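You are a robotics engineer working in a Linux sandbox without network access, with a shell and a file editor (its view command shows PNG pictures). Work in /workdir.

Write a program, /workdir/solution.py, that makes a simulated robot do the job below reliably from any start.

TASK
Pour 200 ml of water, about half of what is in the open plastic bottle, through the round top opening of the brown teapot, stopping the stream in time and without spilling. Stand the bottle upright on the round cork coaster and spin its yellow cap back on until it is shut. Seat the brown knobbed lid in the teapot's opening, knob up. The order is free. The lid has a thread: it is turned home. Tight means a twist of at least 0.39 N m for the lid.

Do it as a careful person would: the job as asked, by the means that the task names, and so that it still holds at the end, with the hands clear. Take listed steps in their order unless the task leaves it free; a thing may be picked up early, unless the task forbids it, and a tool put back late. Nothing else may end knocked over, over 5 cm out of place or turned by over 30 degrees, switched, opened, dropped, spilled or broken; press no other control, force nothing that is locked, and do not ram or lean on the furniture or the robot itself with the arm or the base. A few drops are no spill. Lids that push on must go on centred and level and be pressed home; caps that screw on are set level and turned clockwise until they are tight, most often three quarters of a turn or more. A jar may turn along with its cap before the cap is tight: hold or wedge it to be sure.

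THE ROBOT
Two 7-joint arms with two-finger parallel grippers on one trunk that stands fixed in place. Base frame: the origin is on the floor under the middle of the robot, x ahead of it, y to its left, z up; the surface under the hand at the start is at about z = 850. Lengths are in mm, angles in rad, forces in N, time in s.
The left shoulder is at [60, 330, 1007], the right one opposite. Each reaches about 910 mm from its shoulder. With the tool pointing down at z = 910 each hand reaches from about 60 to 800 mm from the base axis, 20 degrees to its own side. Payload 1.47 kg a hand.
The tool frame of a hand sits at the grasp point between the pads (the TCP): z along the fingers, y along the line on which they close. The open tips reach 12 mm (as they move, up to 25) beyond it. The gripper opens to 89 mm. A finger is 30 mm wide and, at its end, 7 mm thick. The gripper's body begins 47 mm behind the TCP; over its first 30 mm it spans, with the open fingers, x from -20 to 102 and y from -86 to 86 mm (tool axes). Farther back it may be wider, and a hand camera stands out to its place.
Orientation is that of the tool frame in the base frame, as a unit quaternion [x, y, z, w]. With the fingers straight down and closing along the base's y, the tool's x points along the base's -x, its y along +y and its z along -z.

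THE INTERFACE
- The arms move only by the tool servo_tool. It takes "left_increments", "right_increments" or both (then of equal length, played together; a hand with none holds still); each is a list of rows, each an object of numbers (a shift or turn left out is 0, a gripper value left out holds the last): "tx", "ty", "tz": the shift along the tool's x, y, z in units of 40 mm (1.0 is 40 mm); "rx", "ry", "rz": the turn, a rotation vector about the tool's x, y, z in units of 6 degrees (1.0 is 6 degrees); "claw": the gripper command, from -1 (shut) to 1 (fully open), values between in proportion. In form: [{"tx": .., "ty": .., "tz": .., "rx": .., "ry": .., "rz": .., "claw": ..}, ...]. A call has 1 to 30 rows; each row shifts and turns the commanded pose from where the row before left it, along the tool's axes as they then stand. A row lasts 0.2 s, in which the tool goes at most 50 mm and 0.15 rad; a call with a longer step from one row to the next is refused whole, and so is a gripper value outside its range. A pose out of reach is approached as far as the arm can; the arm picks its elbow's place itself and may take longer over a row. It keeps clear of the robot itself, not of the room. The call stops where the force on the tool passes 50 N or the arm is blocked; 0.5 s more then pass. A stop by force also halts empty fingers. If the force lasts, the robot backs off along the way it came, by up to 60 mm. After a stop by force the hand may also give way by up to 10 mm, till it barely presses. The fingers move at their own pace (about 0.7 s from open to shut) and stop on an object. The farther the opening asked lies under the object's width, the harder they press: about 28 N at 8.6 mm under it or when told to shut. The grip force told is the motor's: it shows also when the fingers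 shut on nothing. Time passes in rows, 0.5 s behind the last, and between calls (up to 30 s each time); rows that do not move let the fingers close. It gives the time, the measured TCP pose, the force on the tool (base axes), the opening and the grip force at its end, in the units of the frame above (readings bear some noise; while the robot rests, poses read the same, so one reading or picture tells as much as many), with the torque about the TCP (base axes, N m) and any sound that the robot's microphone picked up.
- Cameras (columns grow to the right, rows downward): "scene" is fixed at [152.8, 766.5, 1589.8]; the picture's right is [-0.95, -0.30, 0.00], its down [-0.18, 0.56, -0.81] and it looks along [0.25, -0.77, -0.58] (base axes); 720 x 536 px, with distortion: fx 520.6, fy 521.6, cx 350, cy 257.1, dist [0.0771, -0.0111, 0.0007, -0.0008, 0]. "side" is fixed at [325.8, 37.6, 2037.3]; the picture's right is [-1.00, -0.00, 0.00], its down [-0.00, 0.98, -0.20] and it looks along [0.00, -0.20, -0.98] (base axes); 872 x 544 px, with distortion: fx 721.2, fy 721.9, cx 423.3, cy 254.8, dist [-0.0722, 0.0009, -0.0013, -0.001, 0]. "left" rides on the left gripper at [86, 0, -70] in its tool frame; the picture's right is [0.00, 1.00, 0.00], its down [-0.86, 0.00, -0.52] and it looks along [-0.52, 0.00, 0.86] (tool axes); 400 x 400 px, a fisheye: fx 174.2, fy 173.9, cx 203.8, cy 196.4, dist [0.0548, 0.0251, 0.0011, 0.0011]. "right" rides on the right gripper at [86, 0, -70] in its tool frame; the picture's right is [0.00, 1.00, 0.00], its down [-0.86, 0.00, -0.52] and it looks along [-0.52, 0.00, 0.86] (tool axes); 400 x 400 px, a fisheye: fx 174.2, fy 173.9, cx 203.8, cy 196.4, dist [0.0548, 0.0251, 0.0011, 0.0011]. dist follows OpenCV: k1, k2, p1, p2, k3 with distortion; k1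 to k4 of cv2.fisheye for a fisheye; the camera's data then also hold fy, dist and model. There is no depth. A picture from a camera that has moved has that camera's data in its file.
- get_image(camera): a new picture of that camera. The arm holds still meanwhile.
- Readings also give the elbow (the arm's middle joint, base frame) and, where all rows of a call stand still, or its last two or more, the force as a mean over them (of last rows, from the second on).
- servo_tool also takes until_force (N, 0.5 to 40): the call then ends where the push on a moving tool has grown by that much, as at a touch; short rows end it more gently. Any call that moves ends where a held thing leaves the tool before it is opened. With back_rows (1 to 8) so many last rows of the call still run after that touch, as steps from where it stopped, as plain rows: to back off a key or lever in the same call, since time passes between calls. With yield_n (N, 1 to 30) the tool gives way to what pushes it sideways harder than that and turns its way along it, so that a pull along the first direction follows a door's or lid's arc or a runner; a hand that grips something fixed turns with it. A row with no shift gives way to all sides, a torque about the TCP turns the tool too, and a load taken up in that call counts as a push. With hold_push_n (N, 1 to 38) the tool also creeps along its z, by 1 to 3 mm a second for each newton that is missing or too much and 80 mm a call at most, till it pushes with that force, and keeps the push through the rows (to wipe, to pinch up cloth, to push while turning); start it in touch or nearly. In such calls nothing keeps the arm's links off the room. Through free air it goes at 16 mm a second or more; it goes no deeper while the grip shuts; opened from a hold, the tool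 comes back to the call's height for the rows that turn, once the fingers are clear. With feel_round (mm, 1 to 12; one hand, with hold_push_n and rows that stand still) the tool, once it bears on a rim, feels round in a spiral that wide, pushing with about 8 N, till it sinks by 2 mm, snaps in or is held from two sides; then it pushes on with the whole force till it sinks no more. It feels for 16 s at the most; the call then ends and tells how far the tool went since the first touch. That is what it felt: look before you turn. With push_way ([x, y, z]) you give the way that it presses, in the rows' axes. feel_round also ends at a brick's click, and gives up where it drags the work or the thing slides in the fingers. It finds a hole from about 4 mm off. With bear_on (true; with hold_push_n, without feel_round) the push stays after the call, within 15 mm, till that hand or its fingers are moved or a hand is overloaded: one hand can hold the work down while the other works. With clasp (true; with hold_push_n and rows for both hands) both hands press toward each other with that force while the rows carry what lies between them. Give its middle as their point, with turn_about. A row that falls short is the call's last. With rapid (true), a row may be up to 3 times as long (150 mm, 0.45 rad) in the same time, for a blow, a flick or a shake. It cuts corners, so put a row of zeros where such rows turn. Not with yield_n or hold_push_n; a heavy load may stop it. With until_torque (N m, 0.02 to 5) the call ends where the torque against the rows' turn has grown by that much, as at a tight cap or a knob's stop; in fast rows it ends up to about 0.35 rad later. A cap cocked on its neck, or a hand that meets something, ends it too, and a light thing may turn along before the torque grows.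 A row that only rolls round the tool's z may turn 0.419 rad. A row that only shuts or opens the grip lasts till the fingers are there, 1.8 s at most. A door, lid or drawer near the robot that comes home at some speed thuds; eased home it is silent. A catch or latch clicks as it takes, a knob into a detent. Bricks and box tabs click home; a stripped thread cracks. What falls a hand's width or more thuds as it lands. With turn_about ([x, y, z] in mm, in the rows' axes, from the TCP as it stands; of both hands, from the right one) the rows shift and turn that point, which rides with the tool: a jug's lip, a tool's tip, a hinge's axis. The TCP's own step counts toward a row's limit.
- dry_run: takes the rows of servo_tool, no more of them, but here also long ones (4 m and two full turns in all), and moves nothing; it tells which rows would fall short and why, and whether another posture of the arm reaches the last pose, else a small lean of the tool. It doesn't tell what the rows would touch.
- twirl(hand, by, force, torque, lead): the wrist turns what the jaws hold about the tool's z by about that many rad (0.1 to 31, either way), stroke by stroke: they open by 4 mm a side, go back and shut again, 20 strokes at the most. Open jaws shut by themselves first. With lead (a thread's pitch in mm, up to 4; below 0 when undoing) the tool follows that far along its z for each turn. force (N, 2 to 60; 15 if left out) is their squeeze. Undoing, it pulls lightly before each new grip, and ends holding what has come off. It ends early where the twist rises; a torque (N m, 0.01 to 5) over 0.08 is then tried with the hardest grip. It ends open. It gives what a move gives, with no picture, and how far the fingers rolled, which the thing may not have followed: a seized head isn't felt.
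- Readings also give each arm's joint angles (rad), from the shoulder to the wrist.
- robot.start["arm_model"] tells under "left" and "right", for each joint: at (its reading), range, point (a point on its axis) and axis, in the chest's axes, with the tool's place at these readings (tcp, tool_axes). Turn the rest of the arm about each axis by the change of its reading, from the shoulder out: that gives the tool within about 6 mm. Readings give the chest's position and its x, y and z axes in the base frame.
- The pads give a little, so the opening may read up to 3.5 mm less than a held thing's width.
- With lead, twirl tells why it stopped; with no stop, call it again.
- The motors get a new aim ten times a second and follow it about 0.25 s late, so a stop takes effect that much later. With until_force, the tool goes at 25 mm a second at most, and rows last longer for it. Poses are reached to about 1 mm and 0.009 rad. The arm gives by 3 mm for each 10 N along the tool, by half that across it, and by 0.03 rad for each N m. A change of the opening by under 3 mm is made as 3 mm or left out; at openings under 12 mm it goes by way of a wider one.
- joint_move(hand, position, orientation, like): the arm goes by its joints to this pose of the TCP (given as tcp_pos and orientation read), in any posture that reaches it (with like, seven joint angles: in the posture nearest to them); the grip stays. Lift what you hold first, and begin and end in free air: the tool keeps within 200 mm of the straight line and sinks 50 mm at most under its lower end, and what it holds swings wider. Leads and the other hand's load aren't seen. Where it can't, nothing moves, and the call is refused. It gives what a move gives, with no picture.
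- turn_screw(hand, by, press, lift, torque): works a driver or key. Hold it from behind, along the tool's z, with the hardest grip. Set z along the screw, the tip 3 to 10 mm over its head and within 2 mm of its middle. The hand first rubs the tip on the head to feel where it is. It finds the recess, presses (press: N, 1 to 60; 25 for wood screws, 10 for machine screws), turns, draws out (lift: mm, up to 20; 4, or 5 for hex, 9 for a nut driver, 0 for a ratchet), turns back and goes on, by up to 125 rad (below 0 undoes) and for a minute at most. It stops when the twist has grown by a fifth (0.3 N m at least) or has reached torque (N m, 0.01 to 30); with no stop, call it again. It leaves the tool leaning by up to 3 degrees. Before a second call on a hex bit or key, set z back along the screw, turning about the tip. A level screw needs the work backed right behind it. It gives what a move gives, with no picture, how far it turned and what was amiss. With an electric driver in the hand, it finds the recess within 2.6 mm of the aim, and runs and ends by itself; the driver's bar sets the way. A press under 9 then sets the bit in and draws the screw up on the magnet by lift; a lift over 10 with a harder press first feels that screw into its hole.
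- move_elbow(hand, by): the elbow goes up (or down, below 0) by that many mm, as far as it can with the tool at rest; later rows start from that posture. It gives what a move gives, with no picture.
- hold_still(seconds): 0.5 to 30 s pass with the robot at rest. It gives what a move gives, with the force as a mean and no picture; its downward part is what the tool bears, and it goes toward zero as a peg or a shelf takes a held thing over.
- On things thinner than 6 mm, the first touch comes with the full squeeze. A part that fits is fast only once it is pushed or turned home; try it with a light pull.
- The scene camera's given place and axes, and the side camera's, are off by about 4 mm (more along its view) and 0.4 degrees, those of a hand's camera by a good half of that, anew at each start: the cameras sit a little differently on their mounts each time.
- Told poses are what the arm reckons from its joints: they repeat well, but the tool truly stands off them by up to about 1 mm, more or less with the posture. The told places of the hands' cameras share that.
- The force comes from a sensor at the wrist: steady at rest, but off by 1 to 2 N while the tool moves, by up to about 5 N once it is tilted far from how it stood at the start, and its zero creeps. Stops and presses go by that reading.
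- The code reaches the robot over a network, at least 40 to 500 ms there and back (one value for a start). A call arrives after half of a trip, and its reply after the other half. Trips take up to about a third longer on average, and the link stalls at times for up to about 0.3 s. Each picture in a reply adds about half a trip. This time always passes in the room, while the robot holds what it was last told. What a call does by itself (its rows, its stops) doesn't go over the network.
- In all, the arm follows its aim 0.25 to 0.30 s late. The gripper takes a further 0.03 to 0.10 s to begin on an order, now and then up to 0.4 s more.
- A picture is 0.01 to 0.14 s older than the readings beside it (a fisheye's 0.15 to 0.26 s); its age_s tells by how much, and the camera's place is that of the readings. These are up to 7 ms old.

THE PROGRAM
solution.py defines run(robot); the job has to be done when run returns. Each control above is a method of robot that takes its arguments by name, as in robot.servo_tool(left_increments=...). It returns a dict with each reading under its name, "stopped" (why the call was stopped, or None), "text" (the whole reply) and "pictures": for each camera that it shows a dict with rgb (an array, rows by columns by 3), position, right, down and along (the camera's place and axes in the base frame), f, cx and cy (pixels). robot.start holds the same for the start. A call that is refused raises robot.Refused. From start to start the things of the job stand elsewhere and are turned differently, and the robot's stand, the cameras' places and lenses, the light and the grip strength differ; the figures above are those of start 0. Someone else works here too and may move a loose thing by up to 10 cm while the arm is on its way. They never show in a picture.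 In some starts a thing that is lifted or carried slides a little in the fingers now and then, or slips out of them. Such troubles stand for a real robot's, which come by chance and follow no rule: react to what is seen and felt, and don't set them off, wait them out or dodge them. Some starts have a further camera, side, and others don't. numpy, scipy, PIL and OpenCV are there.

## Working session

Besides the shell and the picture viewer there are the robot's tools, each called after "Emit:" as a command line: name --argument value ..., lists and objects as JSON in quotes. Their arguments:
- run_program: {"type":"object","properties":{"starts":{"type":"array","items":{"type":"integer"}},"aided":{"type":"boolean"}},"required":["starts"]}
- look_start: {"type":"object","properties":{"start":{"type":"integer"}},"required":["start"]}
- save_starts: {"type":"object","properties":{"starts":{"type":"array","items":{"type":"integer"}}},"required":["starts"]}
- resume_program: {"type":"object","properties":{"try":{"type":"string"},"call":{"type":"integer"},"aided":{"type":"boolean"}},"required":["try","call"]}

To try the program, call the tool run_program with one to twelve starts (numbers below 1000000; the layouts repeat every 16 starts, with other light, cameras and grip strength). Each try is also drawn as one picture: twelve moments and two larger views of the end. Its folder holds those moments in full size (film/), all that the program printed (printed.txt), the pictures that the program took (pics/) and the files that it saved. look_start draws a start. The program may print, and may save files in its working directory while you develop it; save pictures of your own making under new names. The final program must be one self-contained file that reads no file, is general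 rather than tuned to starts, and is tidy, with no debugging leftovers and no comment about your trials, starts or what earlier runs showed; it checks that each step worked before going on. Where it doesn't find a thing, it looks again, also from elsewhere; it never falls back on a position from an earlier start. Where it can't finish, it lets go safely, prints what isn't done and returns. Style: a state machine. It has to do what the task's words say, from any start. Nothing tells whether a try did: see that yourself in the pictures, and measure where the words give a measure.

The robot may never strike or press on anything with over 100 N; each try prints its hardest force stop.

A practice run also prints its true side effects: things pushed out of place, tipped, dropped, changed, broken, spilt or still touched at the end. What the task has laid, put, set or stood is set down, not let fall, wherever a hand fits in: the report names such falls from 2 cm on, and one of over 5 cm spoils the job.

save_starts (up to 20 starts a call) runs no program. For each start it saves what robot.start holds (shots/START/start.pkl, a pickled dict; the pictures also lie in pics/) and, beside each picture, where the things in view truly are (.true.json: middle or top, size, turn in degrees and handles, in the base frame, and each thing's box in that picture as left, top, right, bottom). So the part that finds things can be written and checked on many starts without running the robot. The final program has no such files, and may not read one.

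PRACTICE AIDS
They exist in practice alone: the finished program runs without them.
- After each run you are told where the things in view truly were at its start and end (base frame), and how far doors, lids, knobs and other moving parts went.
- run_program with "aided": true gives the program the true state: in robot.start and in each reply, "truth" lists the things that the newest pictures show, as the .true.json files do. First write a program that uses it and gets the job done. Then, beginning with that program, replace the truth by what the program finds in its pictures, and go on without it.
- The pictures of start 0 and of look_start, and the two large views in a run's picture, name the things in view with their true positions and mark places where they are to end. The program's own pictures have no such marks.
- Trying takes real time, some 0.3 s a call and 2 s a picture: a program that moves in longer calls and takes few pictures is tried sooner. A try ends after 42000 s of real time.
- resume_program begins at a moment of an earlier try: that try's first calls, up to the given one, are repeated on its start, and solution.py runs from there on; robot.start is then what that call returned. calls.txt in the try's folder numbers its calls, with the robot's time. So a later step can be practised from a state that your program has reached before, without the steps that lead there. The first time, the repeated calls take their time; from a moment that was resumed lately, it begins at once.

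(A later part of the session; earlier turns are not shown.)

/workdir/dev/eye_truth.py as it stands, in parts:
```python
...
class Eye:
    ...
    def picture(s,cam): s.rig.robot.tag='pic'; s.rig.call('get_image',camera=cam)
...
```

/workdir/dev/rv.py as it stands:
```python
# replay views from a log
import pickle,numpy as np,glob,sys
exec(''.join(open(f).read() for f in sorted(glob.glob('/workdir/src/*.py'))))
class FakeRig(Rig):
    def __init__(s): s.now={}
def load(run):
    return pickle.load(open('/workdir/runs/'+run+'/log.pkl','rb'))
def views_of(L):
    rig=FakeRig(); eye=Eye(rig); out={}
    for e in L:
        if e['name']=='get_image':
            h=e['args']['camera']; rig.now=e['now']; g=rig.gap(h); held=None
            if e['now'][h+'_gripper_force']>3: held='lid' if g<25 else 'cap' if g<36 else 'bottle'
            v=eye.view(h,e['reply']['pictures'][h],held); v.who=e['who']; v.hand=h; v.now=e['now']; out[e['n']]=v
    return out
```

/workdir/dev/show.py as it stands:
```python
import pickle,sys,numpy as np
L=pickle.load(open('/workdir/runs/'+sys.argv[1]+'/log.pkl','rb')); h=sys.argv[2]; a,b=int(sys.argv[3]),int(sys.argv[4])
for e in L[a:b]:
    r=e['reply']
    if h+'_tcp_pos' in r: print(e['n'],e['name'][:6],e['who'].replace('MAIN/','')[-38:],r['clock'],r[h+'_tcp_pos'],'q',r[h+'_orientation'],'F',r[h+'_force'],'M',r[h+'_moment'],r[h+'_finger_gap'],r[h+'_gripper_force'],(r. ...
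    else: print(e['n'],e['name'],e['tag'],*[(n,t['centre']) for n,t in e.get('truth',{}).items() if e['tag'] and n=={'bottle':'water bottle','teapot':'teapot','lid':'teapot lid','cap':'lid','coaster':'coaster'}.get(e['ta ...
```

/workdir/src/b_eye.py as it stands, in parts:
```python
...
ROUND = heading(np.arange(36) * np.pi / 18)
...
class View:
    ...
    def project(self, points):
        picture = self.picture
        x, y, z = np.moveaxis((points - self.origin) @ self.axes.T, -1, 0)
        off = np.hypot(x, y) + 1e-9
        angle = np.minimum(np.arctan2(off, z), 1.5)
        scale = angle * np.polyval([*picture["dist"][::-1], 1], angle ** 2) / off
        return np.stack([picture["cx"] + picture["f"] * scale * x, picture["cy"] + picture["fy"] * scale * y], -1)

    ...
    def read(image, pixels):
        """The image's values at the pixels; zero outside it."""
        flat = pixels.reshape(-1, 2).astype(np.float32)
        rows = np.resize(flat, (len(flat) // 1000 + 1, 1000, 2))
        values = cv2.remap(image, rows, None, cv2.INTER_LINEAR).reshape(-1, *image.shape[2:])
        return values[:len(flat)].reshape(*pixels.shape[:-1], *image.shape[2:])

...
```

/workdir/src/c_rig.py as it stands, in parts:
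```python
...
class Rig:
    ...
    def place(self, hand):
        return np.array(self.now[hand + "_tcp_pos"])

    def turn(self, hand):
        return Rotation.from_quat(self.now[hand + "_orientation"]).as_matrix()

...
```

```bash
cd /workdir && export OMP_NUM_THREADS=1; for we in 1 1.5; do for f in 0.6 1.5; do echo WE $we FAINT $f;  IN=1.5 BH=1.5 WE=$we FAINT=$f python3 dev/q12.py | grep -E 'start7|start10|lean' | cut -c1-170; done; done
```

```text
WE 1 FAINT 0.6
8_start7 [-0 -107 -1 0.60] -1/2/55 -7/-1/51 -9/3/42 -9/2/43 -8/1/46 -9/1/47 -9/4/45 -10/4/45 -11/8/40 -13/0/49 -12/-0/45
3_start10 [-0 -106 2 0.63] -1/0/56 -10/-12/42 -10/-12/45 -10/-13/40 -9/-13/39 -9/-13/40 -10/-12/40 -9/-13/41 -10/-12/35 -10/-12/51 -14/-14/48 [0 -106 0 0.61] 1/3/58 1/3/5
3_start7 [2 -106 -0 0.57] -2/3/56 -14/-5/45 -15/-3/45 -18/1/41 -18/0/37 -19/2/38 -17/-0/39 -18/0/34 -17/-0/39 -17/-0/47 -16/-1/48
lean when not slid: mean 2.6 sd 1.6 max 7.5
WE 1 FAINT 1.5
8_start7 [-0 -107 -1 0.30] -1/2/27 -7/-1/24 -9/4/20 -9/2/21 -8/1/23 -9/1/23 -9/4/22 -10/4/21 -11/7/18 -13/0/23 -12/-0/21
3_start10 [0 -106 1 0.32] -1/1/27 -10/-11/19 -10/-12/21 -10/-12/19 -9/-13/18 -9/-13/19 -9/-13/19 -9/-13/20 -9/-13/16 -10/-11/24 -15/-13/22 [0 -106 -0 0.30] 1/3/28 1/3/26 
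3_start7 [2 -106 -0 0.27] -2/1/28 -14/-4/21 -15/-3/21 -16/-2/20 -18/0/17 -19/2/18 -17/-0/19 -18/0/17 -17/-0/19 -17/-0/21 -16/-1/22
lean when not slid: mean 2.1 sd 1.9 max 7.1
WE 1.5 FAINT 0.6
8_start7 [-0 -107 -1 0.61] -1/2/55 -7/-1/52 -9/3/44 -9/3/45 -8/1/47 -9/1/48 -9/4/46 -10/4/45 -11/8/41 -13/0/50 -12/-0/46
3_start10 [0 -106 1 0.63] -1/0/56 -10/-12/42 -10/-12/46 -10/-12/41 -10/-12/40 -9/-13/40 -10/-12/40 -10/-13/41 -13/-9/35 -10/-12/53 -14/-14/49 [0 -106 0 0.61] 1/3/58 1/3/5
3_start7 [2 -106 -0 0.57] -2/4/56 -14/-4/46 -15/-3/45 -18/1/42 -18/0/37 -19/2/40 -17/-0/39 -18/0/34 -17/-0/40 -17/-0/48 -16/-1/49
lean when not slid: mean 2.7 sd 1.6 max 6.8
WE 1.5 FAINT 1.5
8_start7 [-0 -107 -1 0.30] -1/2/27 -7/-1/25 -9/4/21 -9/3/22 -8/1/23 -9/1/24 -9/4/22 -10/4/22 -11/7/19 -13/0/24 -12/-0/22
3_start10 [0 -106 1 0.32] -1/0/27 -10/-12/20 -10/-12/22 -10/-12/20 -10/-12/19 -9/-13/19 -10/-12/19 -9/-13/19 -9/-13/16 -10/-12/26 -14/-14/24 [0 -106 0 0.31] 1/3/28 1/3/26
3_start7 [2 -106 -0 0.27] -2/4/27 -14/-4/22 -15/-3/22 -16/-2/20 -18/0/18 -19/2/18 -17/-0/19 -18/0/17 -18/0/19 -16/-1/22 -16/-1/23
lean when not slid: mean 2.5 sd 1.9 max 7.5
```

```bash
cd /workdir && python3 dev/show.py 023_start10 right 145 153 | cut -c1-260; cat > dev/q15.py <<'E'
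exec(open('/workdir/dev/rv.py').read())
ims=[]
for st in (100,105,110):
    S=pickle.load(open('shots/%d/start.pkl'%st,'rb')); p=S['pictures']['scene']
    K=np.array([[p['f'],0,p['cx']],[0,p['fy'],p['cy']],[0,0,1]]); A=np.array([p['right'],p['down'],p['along']])
    def pr(x): return cv2.projectPoints((np.atleast_2d(x)-p['position'])@A.T,np.zeros(3),np.zeros(3),K,np.array(p['dist']))[0][:,0]
    t=np.array(S['left_tcp_pos']); R=Rotation.from_quat(S['left_orientation']).as_matrix()
    c=pr(t+R@[20,0,-100])[0].astype(int); x0,y0=max(c[0]-70,0),max(c[1]-100,0)
    im=cv2.resize(p['rgb'][y0:y0+200,x0:x0+140],None,fx=4,fy=4,interpolation=cv2.INTER_CUBIC); im=(255*(im/255)**.55).astype(np.uint8)
    for z in (0,-47,-77,-100,-130,-160):
        for x in (-47,-35,-20,0,35):
            q=(pr(t+R@[x,0,z])[0]-[x0,y0]+.5)*4; cv2.circle(im,tuple(q.astype(int)),2,(255,0,0) if x else (0,255,0),-1)
    ims.append(im)
cv2.imwrite('v/a.png',np.hstack(ims)[...,::-1])
E
python3 dev/q15.py
```

```text
145 joint_ ake_bottle/grasp_bottle/swing_to/swing 196.1 [416.5, 108.9, 1170.5] q [0.195, 0.729, 0.168, -0.634] F [0.7, 3.4, -4.5] M [0.27, 0.59, 0.49] 88.8 0.1  
146 get_image 
147 servo_ take_bottle/grasp_bottle/move 198.2 [406.2, 114.3, 1060.3] q [0.198, 0.728, 0.172, -0.633] F [0.7, 2.9, -4.6] M [0.3, 0.6, 0.45] 88.8 0.1  
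148 get_image 
149 servo_ take_bottle/grasp_bottle/move 200.4 [388.0, 121.3, 962.9] q [0.196, 0.731, 0.169, -0.631] F [1.1, 2.4, -1.3] M [0.14, 0.29, 0.4] 88.8 0.1  
150 get_image 
151 servo_ take_bottle/grasp_bottle/move 202.1 [356.9, 141.2, 959.6] q [0.193, 0.727, 0.172, -0.636] F [1.0, 2.9, -4.4] M [0.28, 0.58, 0.47] 88.8 0.0  
152 get_image 
```

View /workdir/v/a.png

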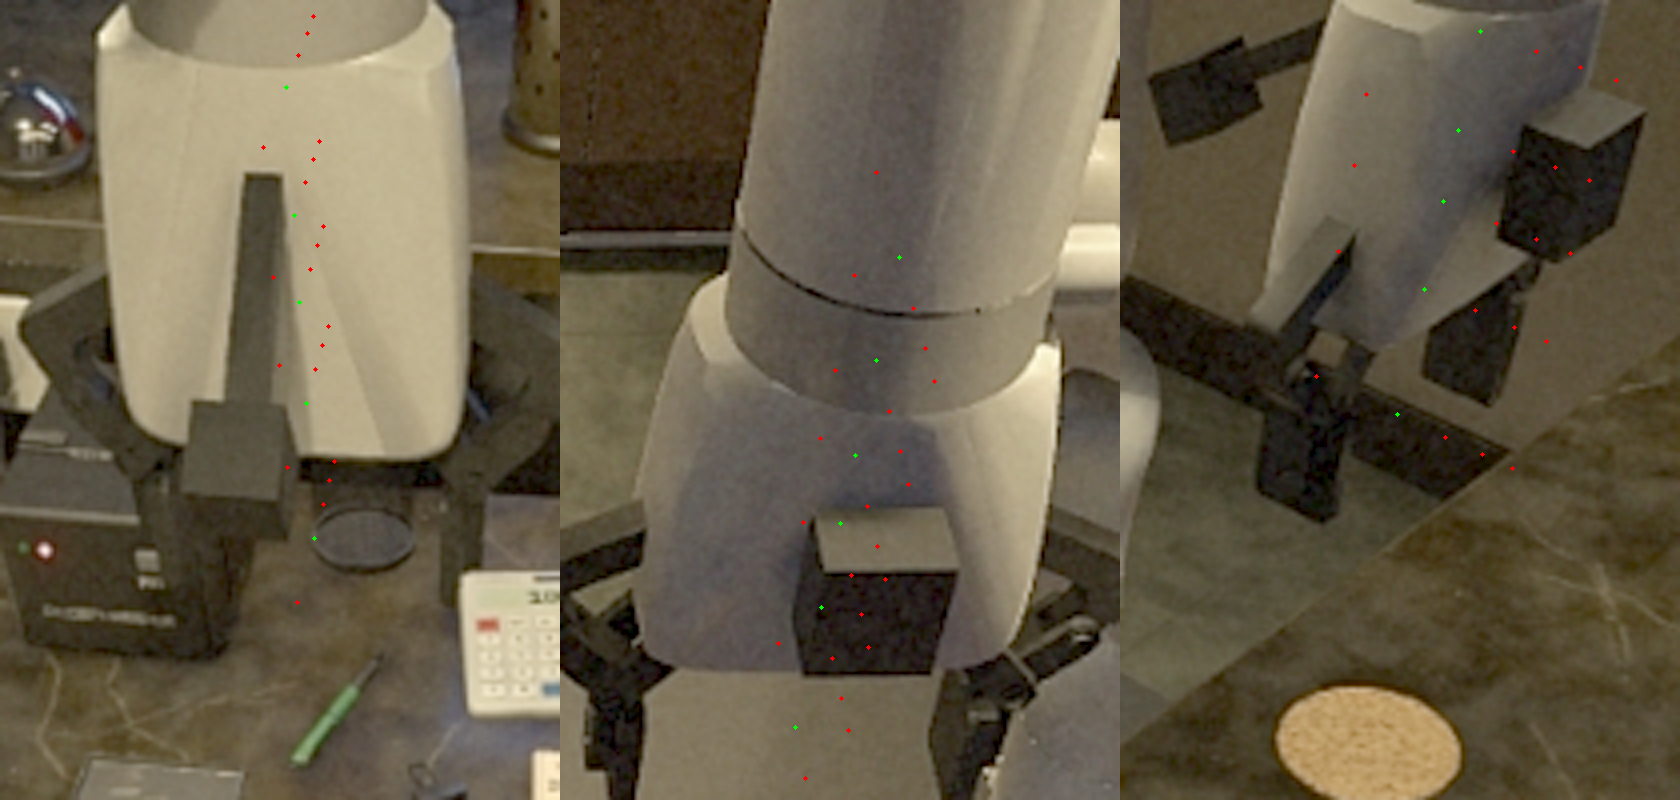

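```bash
cd /workdir && python3 - <<'E'
import json,glob,collections
D=collections.defaultdict(set)
for s in range(100,140):
    for f in glob.glob('shots/%d/pics/*.true.json'%s):
        for t in json.load(open(f))['things']:
            if 'foot_top_z' in t: D[t['name']].add((t['foot_top_z'][1],*t['centre'][:2]))
for k,v in D.items():
    if k not in('water bottle','teapot','coaster','teapot lid','lid'): print(k,max(v)[0],sorted({(int(a[1]),int(a[2])) for a in v})[:9])
E
cat dev/t9.py; cat dev/x2.py
```

```text
rubber stamp 928.0 [(480, 50), (480, 100), (480, 150), (530, 50), (530, 100)]
ink pad 866.0 [(530, 200), (530, 250), (530, 300), (580, 200), (580, 250)]
stapled receipt bundle 877.0 [(341, -480), (341, -430), (341, -380), (391, -480), (391, -430)]
binder clip 867.0 [(600, 20), (600, 70), (600, 120), (650, 20), (650, 70)]
pen 860.0 [(670, 90)]
voucher card 851.0 [(618, -100), (618, -50), (668, -100)]
calculator 870.0 [(750, -40)]
receipt printer 967.0 [(805, 260)]
clear plastic box 932.0 [(338, -497), (388, -497)]
# planner test: kinematic stand-in, true places, layouts shaken about
exec(open('dev/fake.py').read())
import os, traceback, io, contextlib
from multiprocessing import Pool
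SRC=''.join(open(f).read() for f in sorted(glob.glob('src/*.py')))
SRC=SRC.replace("        return sum(np.where(margin < 0","        WHY.append([(m<0).sum() for m,_ in margins_and_comforts])\n        return sum(np.where(margin < 0")
ns={'WHY':[]}; exec(SRC,ns); Job,Rig,pose,heading=ns['Job'],ns['Rig'],ns['pose'],ns['heading']; Fake=make(ns)
TRUE={'bottle':'water bottle','teapot':'teapot','lid':'teapot lid','cap':'lid','coaster':'coaster'}
W={}
class V:
    def find(s,name,near,reach,foot,play=0):
        n='bottle' if 'ring' in name or name=='cap on the bottle' else 'coaster' if 'coaster' in name else 'teapot' if 'teapot' in name else name
        if W['fail'] and W['rng'].random()<W['fail']: return np.append(near,foot),0.
        return np.append(W[n],foot),1.
    def hide_neck(s,xy): pass
    def spout_votes(s,xy): return ns['ROUND']@heading(W['spout'])
class E:
    def __init__(s,rig): pass
    def look(s,h,held): return V()
    def height_of_grip(s,v,n): return W['gh']
ns['Eye']=E; ns['search']=lambda v,n,t,l:(W[n].copy(),1.,0.)
def td(s,h,low,force,step=1.5):
    j=W['job']; up=0 if force==8 else {'bottle':15,'lid':8 if force==4 else 7,'cap':14 if force==4 else 8}[j.held[h]]
    s.move(h,pose(s.aim[h][:2],low+up,s.aim[h][3])); return s.place(h)[2]
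Rig.touch_down=td
def work(s,h,c,/,**k):
    if c=='servo_tool': s.move(h,s.aim[h]-[0,0,6.4,0,0])
    else: s.jaws(h,45)
    return {'stopped':'rose to the torque','fingers rolled':4}
Rig.work=work
def dose(s,w): s.poured=200; W['info']+=' yaw %.0f side %d lift %d'%(np.degrees(w[0]),w[1],w[2])
Job.dose=dose
ol=Job.let_go
def lg(s,h):
    if s.held[h]=='bottle': W['bottle']=s.rig.place(h)[:2]+5*heading(s.rig.aim[h][3])[:2]
    ol(s,h)
Job.let_go=lg
oi=ns['NoWay'].__init__
def ni(s,h):
    oi(s,h); who=[f.name for f in traceback.extract_stack() if f.filename=='<string>'][1:]
    j=W['job']; W['info']+='\n      other aim %s elbow %s coaster %s teapot %s'%(j.rig.aim[ns['OTHER'][h]].round(),j.rig.balls(ns['OTHER'][h])[4].round(),W['coaster'].round(),W['teapot'].round()); W['info']+='\n      noway %s %s aim %s q %s %s'%(h,'/'.join(who),j.rig.aim[h].round(1),j.rig.joints(h).round(2),{k:v for k,v in zip('linkfloor handfloor wrist-things hand-things other stand own1 own2 limits ease'.split(),np.sum(ns['WHY'][-25:],0).tolist()) if v})
ns['NoWay'].__init__=ni
def one(a):
    s,k=a; rng=np.random.default_rng(1000*s+k); T=truth(s); W.clear(); W.update(info='',rng=rng,fail=float(os.environ.get('FAIL',0)),gh=105+(k>0)*rng.uniform(-3,13))
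    for n,t in TRUE.items(): W[n]=np.array(T[t]['centre'][:2],float)+rng.normal(0,float(os.environ.get('SD',4)),2)*(k>0)
    W['spout']=np.radians(T['teapot']['yaw']+180+(k>0)*rng.normal(0,4)); W['teapot']-=3.5*heading(W['spout'])[:2]
    if k>0 and rng.random()<.5:
        for _ in range(50):
            p=W['lid']+rng.uniform(40,100)*heading(rng.uniform(0,6.3))[:2]
            if p[0]>190 and ns['distance'](p,W['teapot'])>150 and ns['distance'](p,W['bottle'])>100: W['lid']=p; break
    f=Fake(pickle.load(open(f'shots/{s}/start.pkl','rb')),T); t=time.time(); j=W['job']=Job(f); out=io.StringIO()
    with contextlib.redirect_stdout(out): j.run()
    return '%s start %d(%d)/%d %.0fs sim %.0f %s %s %s'%('ok ' if all(j.done.values()) else 'BAD',s,s%16,k,time.time()-t,f.clock,sum(j.setbacks.values()) or '',W['info'],out.getvalue().replace('poured about 200 ml','').replace('\n',' | '))
if __name__=='__main__':
    jobs=eval(sys.argv[1])
    with Pool(2) as P:
        for r in P.imap(one,jobs): print(r,flush=True)
# calibration: pour on the table, so that the report gives the exact amount
RIM+=75; CARRY+=40
def MAIN(r):
    j=Job(r); j.survey(); rig=j.rig
    rng=np.random.default_rng(int(abs(r.start['left_tcp_pos'][0]*10+r.start['right_tcp_pos'][1]*1000)))
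    real=j.at['teapot']; j.at['teapot']=np.array([520.,-40]); j.spout=0.
    j.park('left'); fake=j.at['teapot']; j.at['teapot']=real
    j.cost_of_pouring0=j.cost_of_pouring
    def seq(q,p):
        j.at['teapot']=fake; c=j.cost_of_pouring0(q,p); j.at['teapot']=real; return c
    og=j.grip
    def jig(n,tag):
        o=[]; aim=rig.aim['right']
        for i in range(n):
            rig.glide('right',[aim+[0,0,(i+1)%2*1.5,0,0]]); r.tag=tag; o.append(rig.weigh('right',.6)[0])
        return np.mean(o)
    W={}
    def grip(h,n): W['empty']=jig(10,'empty'); og(h,n)
    j.grip=grip
    globals()['RIM']-=75
    def seq(q,p):
        j.at['teapot']=fake; globals()['RIM']+=75; c=j.cost_of_pouring0(q,p); j.at['teapot']=real; globals()['RIM']-=75; return c
    j.grasp_bottle(seq); aim=rig.aim['right']
    rig.move('right',pose(aim[:2],aim[2]+12,aim[3]),step=5); W['full']=jig(10,'full')
    rig.move('right',pose(aim[:2],CARRY,aim[3]),step=20)
    j.at['teapot']=fake; globals()['RIM']+=75
    turn, side = variants(np.radians(np.arange(-170, 171, 10)), [-1, 1])
    route = j.choose("right", j.pour_route(rig.aim["right"][3] + turn, side), j.room("right", floor=TABLE + 42))
    yaw, side = route[1, 3], np.sign(route[1, 4])
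    rig.move('right',*route[:4],step=22)
    W['a']=jig(10,'before')
    step=rng.choice([1.5,2,3,4]); last=rng.uniform(85,92); tilts=list(np.arange(last,71,-step)[::-1]); hold=rng.choice([4,6,9])
    for tilt in [68]+tilts:
        rig.glide('right',[j.pour_pose(yaw,side*np.radians(tilt))]); t=rig.now['clock']
        while rig.now['clock']<t+(hold if tilt!=tilts[-1] else 12) and (tilt>68 or rig.now['clock']<t+1): r.tag='flow'; rig.weigh('right',.5)
    r.tag='back'; rig.glide('right',[j.pour_pose(yaw,side*np.radians(t)) for t in (last-5,last-11,72,67,64)])
    W['b']=jig(10,'after')
    print('side',side,'step',step,'hold',hold,'last %.1f'%last,'bottle %.0f g'%((W['full']-W['empty'])/.00981),'poured %.0f'%((W['a']-W['b'])/.00981),'gap',rig.gap('right'))
```

```bash
cd /workdir && python3 - <<'E'
import pickle,numpy as np
for run in ('023_start10','023_start11','023_start7','023_start9'):
    L=pickle.load(open('runs/%s/log.pkl'%run,'rb'))
    print(run)
    for e in L:
        w=e['who']
        if ('set_cap' in w and 'centre_on/move' not in w and 'rise' not in w) or ('put_back/touch' in w):
            n=e['now']; print('  ',e['n'],w[5:50],e['name'][:9],n['left_tcp_pos'],n['left_force'],n['left_finger_gap'],n['right_force'])
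E
```

```text
023_start10
   237 set_cap/hold_over/move servo_too [338.9, 165.7, 1179.8] [-0.5, 0.0, 0.6] 30.8 [1.4, 1.9, -3.6]
   239 set_cap/hold_over/centre_on/look/look get_image [338.8, 165.8, 1140.4] [-0.4, 0.0, 0.7] 30.8 [1.5, 1.7, -3.6]
   241 set_cap/hold_over/centre_on/look/look get_image [331.2, 135.6, 1140.4] [-0.1, 0.0, 0.3] 30.8 [1.4, 1.7, -3.6]
   242 set_cap/hold_over/move servo_too [337.0, 155.8, 1115.1] [-0.4, -0.1, 0.2] 30.8 [1.3, 1.4, -3.4]
   243 set_cap/hold_over/settle/move servo_too [336.7, 155.6, 1104.7] [0.1, -0.2, 0.2] 30.8 [1.2, 1.5, -3.6]
   244 set_cap/hold_over/settle/move servo_too [337.5, 154.7, 1104.8] [-0.1, -0.3, 0.3] 30.8 [1.3, 1.6, -3.5]
   245 set_cap/hold_over/settle/move servo_too [336.9, 155.8, 1104.9] [-0.4, 0.1, 0.2] 30.8 [1.4, 1.2, -3.5]
   246 set_cap/hold_over/settle/move servo_too [337.9, 155.0, 1106.1] [-0.1, 0.1, 0.0] 30.8 [1.2, 1.6, -3.5]
   247 set_cap/touch_down servo_too [336.8, 155.7, 1079.4] [-0.6, 0.2, 1.1] 30.8 [1.7, 1.7, -3.5]
   259 recover/put_back/touch_down servo_too [280.4, -51.3, 875.2] [0.0, -0.2, 0.9] 30.8 [-0.6, 0.1, 0.2]
   300 set_cap/hold_over/move servo_too [322.8, 153.4, 1180.5] [-0.2, -0.4, 0.3] 30.8 [0.7, 3.3, -4.3]
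   302 set_cap/hold_over/centre_on/look/look get_image [323.4, 153.7, 1140.0] [-0.3, 0.1, 0.4] 30.8 [0.9, 3.1, -4.4]
   304 set_cap/hold_over/centre_on/look/look get_image [354.1, 148.9, 1139.9] [-0.3, -0.3, 0.2] 30.8 [0.6, 2.9, -4.3]
   305 set_cap/hold_over/move servo_too [334.4, 153.1, 1115.4] [0.0, -0.1, 0.3] 30.8 [0.8, 2.9, -4.5]
   306 set_cap/hold_over/settle/move servo_too [335.6, 153.5, 1105.1] [0.0, -0.4, 0.3] 30.8 [0.4, 3.0, -4.5]
   307 set_cap/touch_down servo_too [335.1, 153.5, 1080.9] [-0.2, 0.3, 2.8] 30.8 [1.0, 2.6, -4.5]
   319 recover/put_back/touch_down servo_too [275.7, -50.9, 875.0] [-0.1, -0.4, 0.8] 30.8 [-0.5, 0.0, -0.1]
   357 set_cap/hold_over/move servo_too [317.2, 152.3, 1180.7] [-0.2, -0.1, 0.2] 31.2 [-0.3, 0.2, -1.8]
   359 set_cap/hold_over/centre_on/look/look get_image [319.0, 152.2, 1139.8] [-0.4, -0.1, 0.3] 31.2 [-0.4, -0.2, -1.4]
   361 set_cap/hold_over/centre_on/look/look get_image [347.5, 157.1, 1140.1] [-0.6, 0.0, 0.2] 31.2 [-0.6, -0.2, -1.9]
   362 set_cap/hold_over/move servo_too [335.9, 154.9, 1115.0] [-0.4, -0.1, 0.2] 31.2 [-0.5, -0.2, -1.8]
   363 set_cap/hold_over/settle/move servo_too [336.7, 154.3, 1104.6] [-0.3, -0.1, 0.4] 31.2 [-0.5, -0.1, -1.9]
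   364 set_cap/touch_down servo_too [336.2, 154.6, 1088.8] [-0.6, -0.2, 0.8] 31.2 [0.3, 0.0, -1.8]
   365 set_cap/cap_is_caught servo_too [333.0, 154.9, 1088.9] [2.9, 0.2, -0.1] 31.2 [-3.2, -0.3, -1.9]
   366 set_cap/cap_is_caught servo_too [335.0, 153.7, 1088.7] [1.2, 1.4, 0.6] 31.2 [-2.7, -2.0, -1.4]
   367 set_cap/cap_is_caught servo_too [339.2, 154.7, 1089.3] [-3.9, -0.2, 1.2] 31.2 [2.3, 0.5, -1.3]
   368 set_cap/cap_is_caught servo_too [337.5, 155.0, 1088.9] [-3.2, -0.1, 2.6] 31.2 [2.0, 0.9, -1.8]
   369 set_cap/jaws servo_too [337.4, 154.9, 1088.0] [-0.4, -0.2, 0.2] 40.4 [-0.1, 0.0, -1.9]
   370 set_cap/settle/move servo_too [335.9, 154.8, 1089.9] [-0.2, -0.1, 0.4] 40.4 [-0.2, 0.0, -2.1]
   371 set_cap/settle/move servo_too [336.8, 154.0, 1089.7] [-0.5, -0.2, 0.3] 40.4 [-0.2, 0.0, -2.1]
   372 set_cap/settle/move servo_too [335.9, 154.8, 1090.0] [-0.3, -0.3, 0.4] 40.4 [-0.1, 0.3, -2.0]
   373 set_cap/settle/move servo_too [336.7, 155.5, 1088.8] [-0.3, -0.1, 0.4] 40.4 [-0.3, 0.2, -2.0]
023_start11
   194 set_cap/hold_over/move servo_too [207.2, 220.4, 1180.2] [0.0, 0.3, -0.1] 30.8 [-0.1, 0.8, 3.9]
   196 set_cap/hold_over/centre_on/look/look get_image [206.9, 219.9, 1139.7] [-0.1, 0.5, -0.1] 30.8 [0.3, 0.5, 3.2]
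   198 set_cap/hold_over/centre_on/look/look get_image [184.9, 239.1, 1140.3] [0.2, 0.3, -0.2] 30.8 [-0.2, -0.1, 5.4]
   199 set_cap/hold_over/move servo_too [194.2, 232.7, 1114.5] [-0.2, 0.4, -0.2] 30.8 [-0.2, 0.1, 4.2]
   200 set_cap/hold_over/settle/move servo_too [195.2, 232.4, 1105.7] [-0.2, 0.2, 0.0] 30.8 [-0.1, 0.1, 3.6]
   201 set_cap/hold_over/settle/move servo_too [194.2, 232.5, 1104.7] [0.2, 0.3, -0.3] 30.8 [0.2, -0.9, 4.7]
   202 set_cap/hold_over/settle/move servo_too [195.3, 233.3, 1104.7] [0.0, 0.6, -0.3] 30.8 [0.5, 0.5, 3.7]
   203 set_cap/hold_over/settle/move servo_too [195.3, 232.3, 1105.8] [0.2, 0.4, -0.3] 30.8 [0.0, 0.3, 3.6]
   204 set_cap/touch_down servo_too [194.9, 232.5, 1079.8] [0.0, 0.4, -0.2] 30.8 [-0.2, 0.0, 4.2]
   216 recover/put_back/touch_down servo_too [279.3, 0.6, 875.2] [-0.1, 0.6, 0.1] 30.8 [-0.3, -0.1, 0.1]
   254 set_cap/hold_over/move servo_too [191.6, 218.0, 1180.9] [0.0, 0.2, -0.4] 31.1 [0.0, 0.6, 4.5]
   255 set_cap/hold_over/move servo_too [190.0, 214.7, 1179.7] [-0.1, 0.4, -0.4] 31.1 [0.3, 0.8, 3.6]
   257 set_cap/hold_over/centre_on/look/look get_image [190.7, 215.9, 1139.9] [0.1, 0.4, -0.2] 31.1 [0.0, 0.5, 4.4]
   259 set_cap/hold_over/centre_on/look/look get_image [201.9, 243.4, 1139.7] [0.0, 0.5, -0.4] 31.1 [0.0, 0.5, 4.4]
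   260 set_cap/hold_over/move servo_too [195.4, 233.0, 1115.0] [0.0, 0.5, -0.2] 31.1 [0.0, 0.7, 4.1]
   261 set_cap/hold_over/settle/move servo_too [195.3, 234.0, 1104.9] [0.1, 0.4, -0.4] 31.1 [0.0, 0.6, 4.1]
   262 set_cap/hold_over/settle/move servo_too [195.2, 233.0, 1105.0] [0.1, 0.3, -0.1] 31.1 [0.0, 0.6, 4.1]
   263 set_cap/touch_down servo_too [195.8, 233.6, 1086.4] [-0.4, -0.2, 0.1] 31.1 [0.4, 1.1, 1.8]
   264 set_cap/cap_is_caught servo_too [194.4, 230.6, 1086.4] [1.8, 3.9, 0.5] 31.1 [-1.9, -2.4, 2.8]
   265 set_cap/cap_is_caught servo_too [195.4, 232.2, 1086.2] [1.3, 1.7, 0.1] 31.1 [-1.1, -0.8, 1.7]
   266 set_cap/cap_is_caught servo_too [197.0, 237.1, 1086.6] [-2.2, -4.1, 0.2] 31.1 [1.7, 5.1, 0.4]
   267 set_cap/cap_is_caught servo_too [196.3, 234.1, 1086.3] [-1.3, -1.3, 1.3] 31.1 [1.7, 2.8, 0.2]
   268 set_cap/jaws servo_too [196.3, 234.2, 1085.9] [0.0, 0.5, -0.1] 40.3 [0.2, 1.5, 0.4]
   269 set_cap/settle/move servo_too [196.1, 234.3, 1089.3] [0.2, 0.2, -0.2] 40.3 [-0.2, 1.1, 0.5]
   270 set_cap/settle/move servo_too [195.9, 233.4, 1090.5] [0.2, 0.4, -0.1] 40.3 [-0.1, 1.0, 0.7]
   271 set_cap/settle/move servo_too [196.1, 233.5, 1089.2] [0.1, 0.2, -0.1] 40.3 [-0.1, 1.0, 0.6]
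023_start7
   193 set_cap/hold_over/move servo_too [208.8, 347.7, 1180.3] [-0.1, 0.3, 0.3] 31.2 [0.0, 0.4, 2.8]
   195 set_cap/hold_over/centre_on/look/look get_image [209.6, 347.0, 1139.2] [0.0, 0.0, 0.3] 31.2 [0.3, 0.6, 3.1]
   197 set_cap/hold_over/centre_on/look/look get_image [180.9, 337.4, 1140.4] [0.1, 0.3, 0.2] 30.8 [0.0, 0.2, 4.1]
   198 set_cap/hold_over/move servo_too [193.6, 341.8, 1114.7] [0.1, 0.1, 0.4] 30.8 [0.5, 0.7, 3.5]
   199 set_cap/hold_over/settle/move servo_too [194.3, 342.0, 1105.3] [0.2, 0.3, 0.2] 30.8 [0.2, 0.2, 3.5]
   200 set_cap/touch_down servo_too [194.2, 342.4, 1092.1] [0.2, 0.3, 0.2] 30.8 [0.2, 0.6, 1.6]
   201 set_cap/work servo_too [195.1, 336.4, 1086.1] [2.5, 10.6, 7.8] 30.8 [-2.0, -10.7, 0.1]
   202 set_cap/cap_is_caught servo_too [198.9, 337.7, 1086.2] [-1.4, 8.6, 9.4] 30.8 [0.7, -6.9, 0.1]
   203 set_cap/cap_is_caught servo_too [195.4, 337.6, 1086.3] [1.9, 10.7, 8.0] 30.8 [-1.4, -9.0, 0.2]
   204 set_cap/cap_is_caught servo_too [191.9, 335.7, 1086.5] [4.1, 13.6, 7.6] 31.2 [-3.6, -13.1, 0.1]
   205 set_cap/cap_is_caught servo_too [194.0, 335.7, 1086.4] [2.0, 13.0, 7.9] 31.2 [-2.7, -12.6, 0.1]
   206 set_cap/jaws servo_too [194.1, 337.8, 1086.9] [0.1, 0.3, 0.4] 40.6 [0.0, 0.4, 0.2]
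   207 set_cap/settle/move servo_too [194.7, 332.4, 1085.4] [0.7, 5.6, 1.8] 41.3 [-0.7, -5.7, 0.2]
   208 set_cap/settle/move servo_too [194.5, 335.1, 1087.7] [0.3, 0.5, -0.6] 40.6 [0.4, 0.0, -1.4]
   209 set_cap/settle/move servo_too [195.2, 336.6, 1091.8] [0.0, 0.4, 0.2] 40.6 [0.3, 0.9, -1.1]
   210 set_cap/settle/move servo_too [195.2, 336.0, 1089.0] [-0.1, 0.3, 0.3] 40.6 [0.4, 0.5, -1.3]
   211 set_cap/settle/move servo_too [195.1, 336.0, 1089.1] [0.0, 0.2, 0.2] 40.6 [0.4, 0.6, -1.7]
023_start9
   207 set_cap/hold_over/move servo_too [319.9, 227.8, 1179.8] [0.4, 0.4, 0.1] 31.5 [-4.8, 6.2, -1.7]
   209 set_cap/hold_over/centre_on/look/look get_image [319.5, 228.9, 1140.1] [0.4, 0.1, 0.1] 31.5 [-4.8, 6.0, -1.6]
   211 set_cap/hold_over/centre_on/look/look get_image [310.0, 200.0, 1139.9] [0.5, 0.4, 0.0] 31.5 [-4.7, 6.1, -1.7]
   212 set_cap/hold_over/move servo_too [316.4, 212.6, 1115.4] [0.3, 0.2, 0.1] 31.5 [-4.9, 6.0, -1.3]
   213 set_cap/hold_over/settle/move servo_too [316.4, 213.3, 1105.2] [0.4, 0.2, 0.0] 31.5 [-4.8, 6.2, -1.7]
   214 set_cap/touch_down servo_too [316.5, 212.8, 1088.6] [0.5, 0.0, 0.3] 31.5 [-4.7, 6.1, -1.6]
   215 set_cap/cap_is_caught servo_too [317.5, 215.8, 1088.5] [-1.7, -4.6, 1.1] 31.5 [-2.5, 10.4, -1.4]
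   216 set_cap/cap_is_caught servo_too [316.7, 214.2, 1088.6] [-1.3, -1.9, -0.1] 31.5 [-3.5, 8.4, -1.6]
   217 set_cap/cap_is_caught servo_too [315.9, 210.3, 1088.5] [1.2, 3.9, -0.2] 31.5 [-5.8, 3.3, -1.5]
   218 set_cap/cap_is_caught servo_too [316.3, 211.6, 1088.6] [1.0, 2.9, -0.3] 31.5 [-5.4, 3.7, -0.9]
   219 set_cap/jaws servo_too [316.0, 210.7, 1088.4] [0.4, 0.3, 0.2] 39.5 [-4.2, 5.8, -1.6]
   220 set_cap/settle/move servo_too [316.4, 212.5, 1089.3] [0.5, 0.2, 0.1] 39.5 [-4.8, 6.0, -1.3]
```

```bash
cd /workdir && cat > dev/q16.py <<'E'
exec(open('/workdir/dev/rv.py').read())
ims=[]
for run,ns in (('023_start10',(239,241,302,359)),('023_start11',(196,198,257)),('023_start7',(197,))):
    V=views_of(load(run)); rig=FakeRig()
    for n in ns:
        v=V[n]; rig.now=v.now; t,R=rig.place('left'),rig.turn('left')
        im=cv2.resize(v.picture['rgb'][195:295,150:260],None,fx=3.6,fy=3.6,interpolation=cv2.INTER_CUBIC); im=(255*(im/255)**.6).astype(np.uint8)
        for z,c in((13,(0,255,0)),(3,(255,0,0))):
            for q in (v.project(t+(15.5*ROUND+[0,0,z])@R.T)-[150,195]+.5)*3.6: cv2.circle(im,tuple(q.astype(int)),1,c,-1)
        cv2.putText(im,'%s %d'%(run,n),(5,15),0,.5,(255,255,255)); ims.append(im)
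cv2.imwrite('v/a.png',np.vstack([np.hstack(ims[i:i+4]) for i in (0,4)])[...,::-1])
E
python3 dev/q16.py
```

```text
(no output)
```

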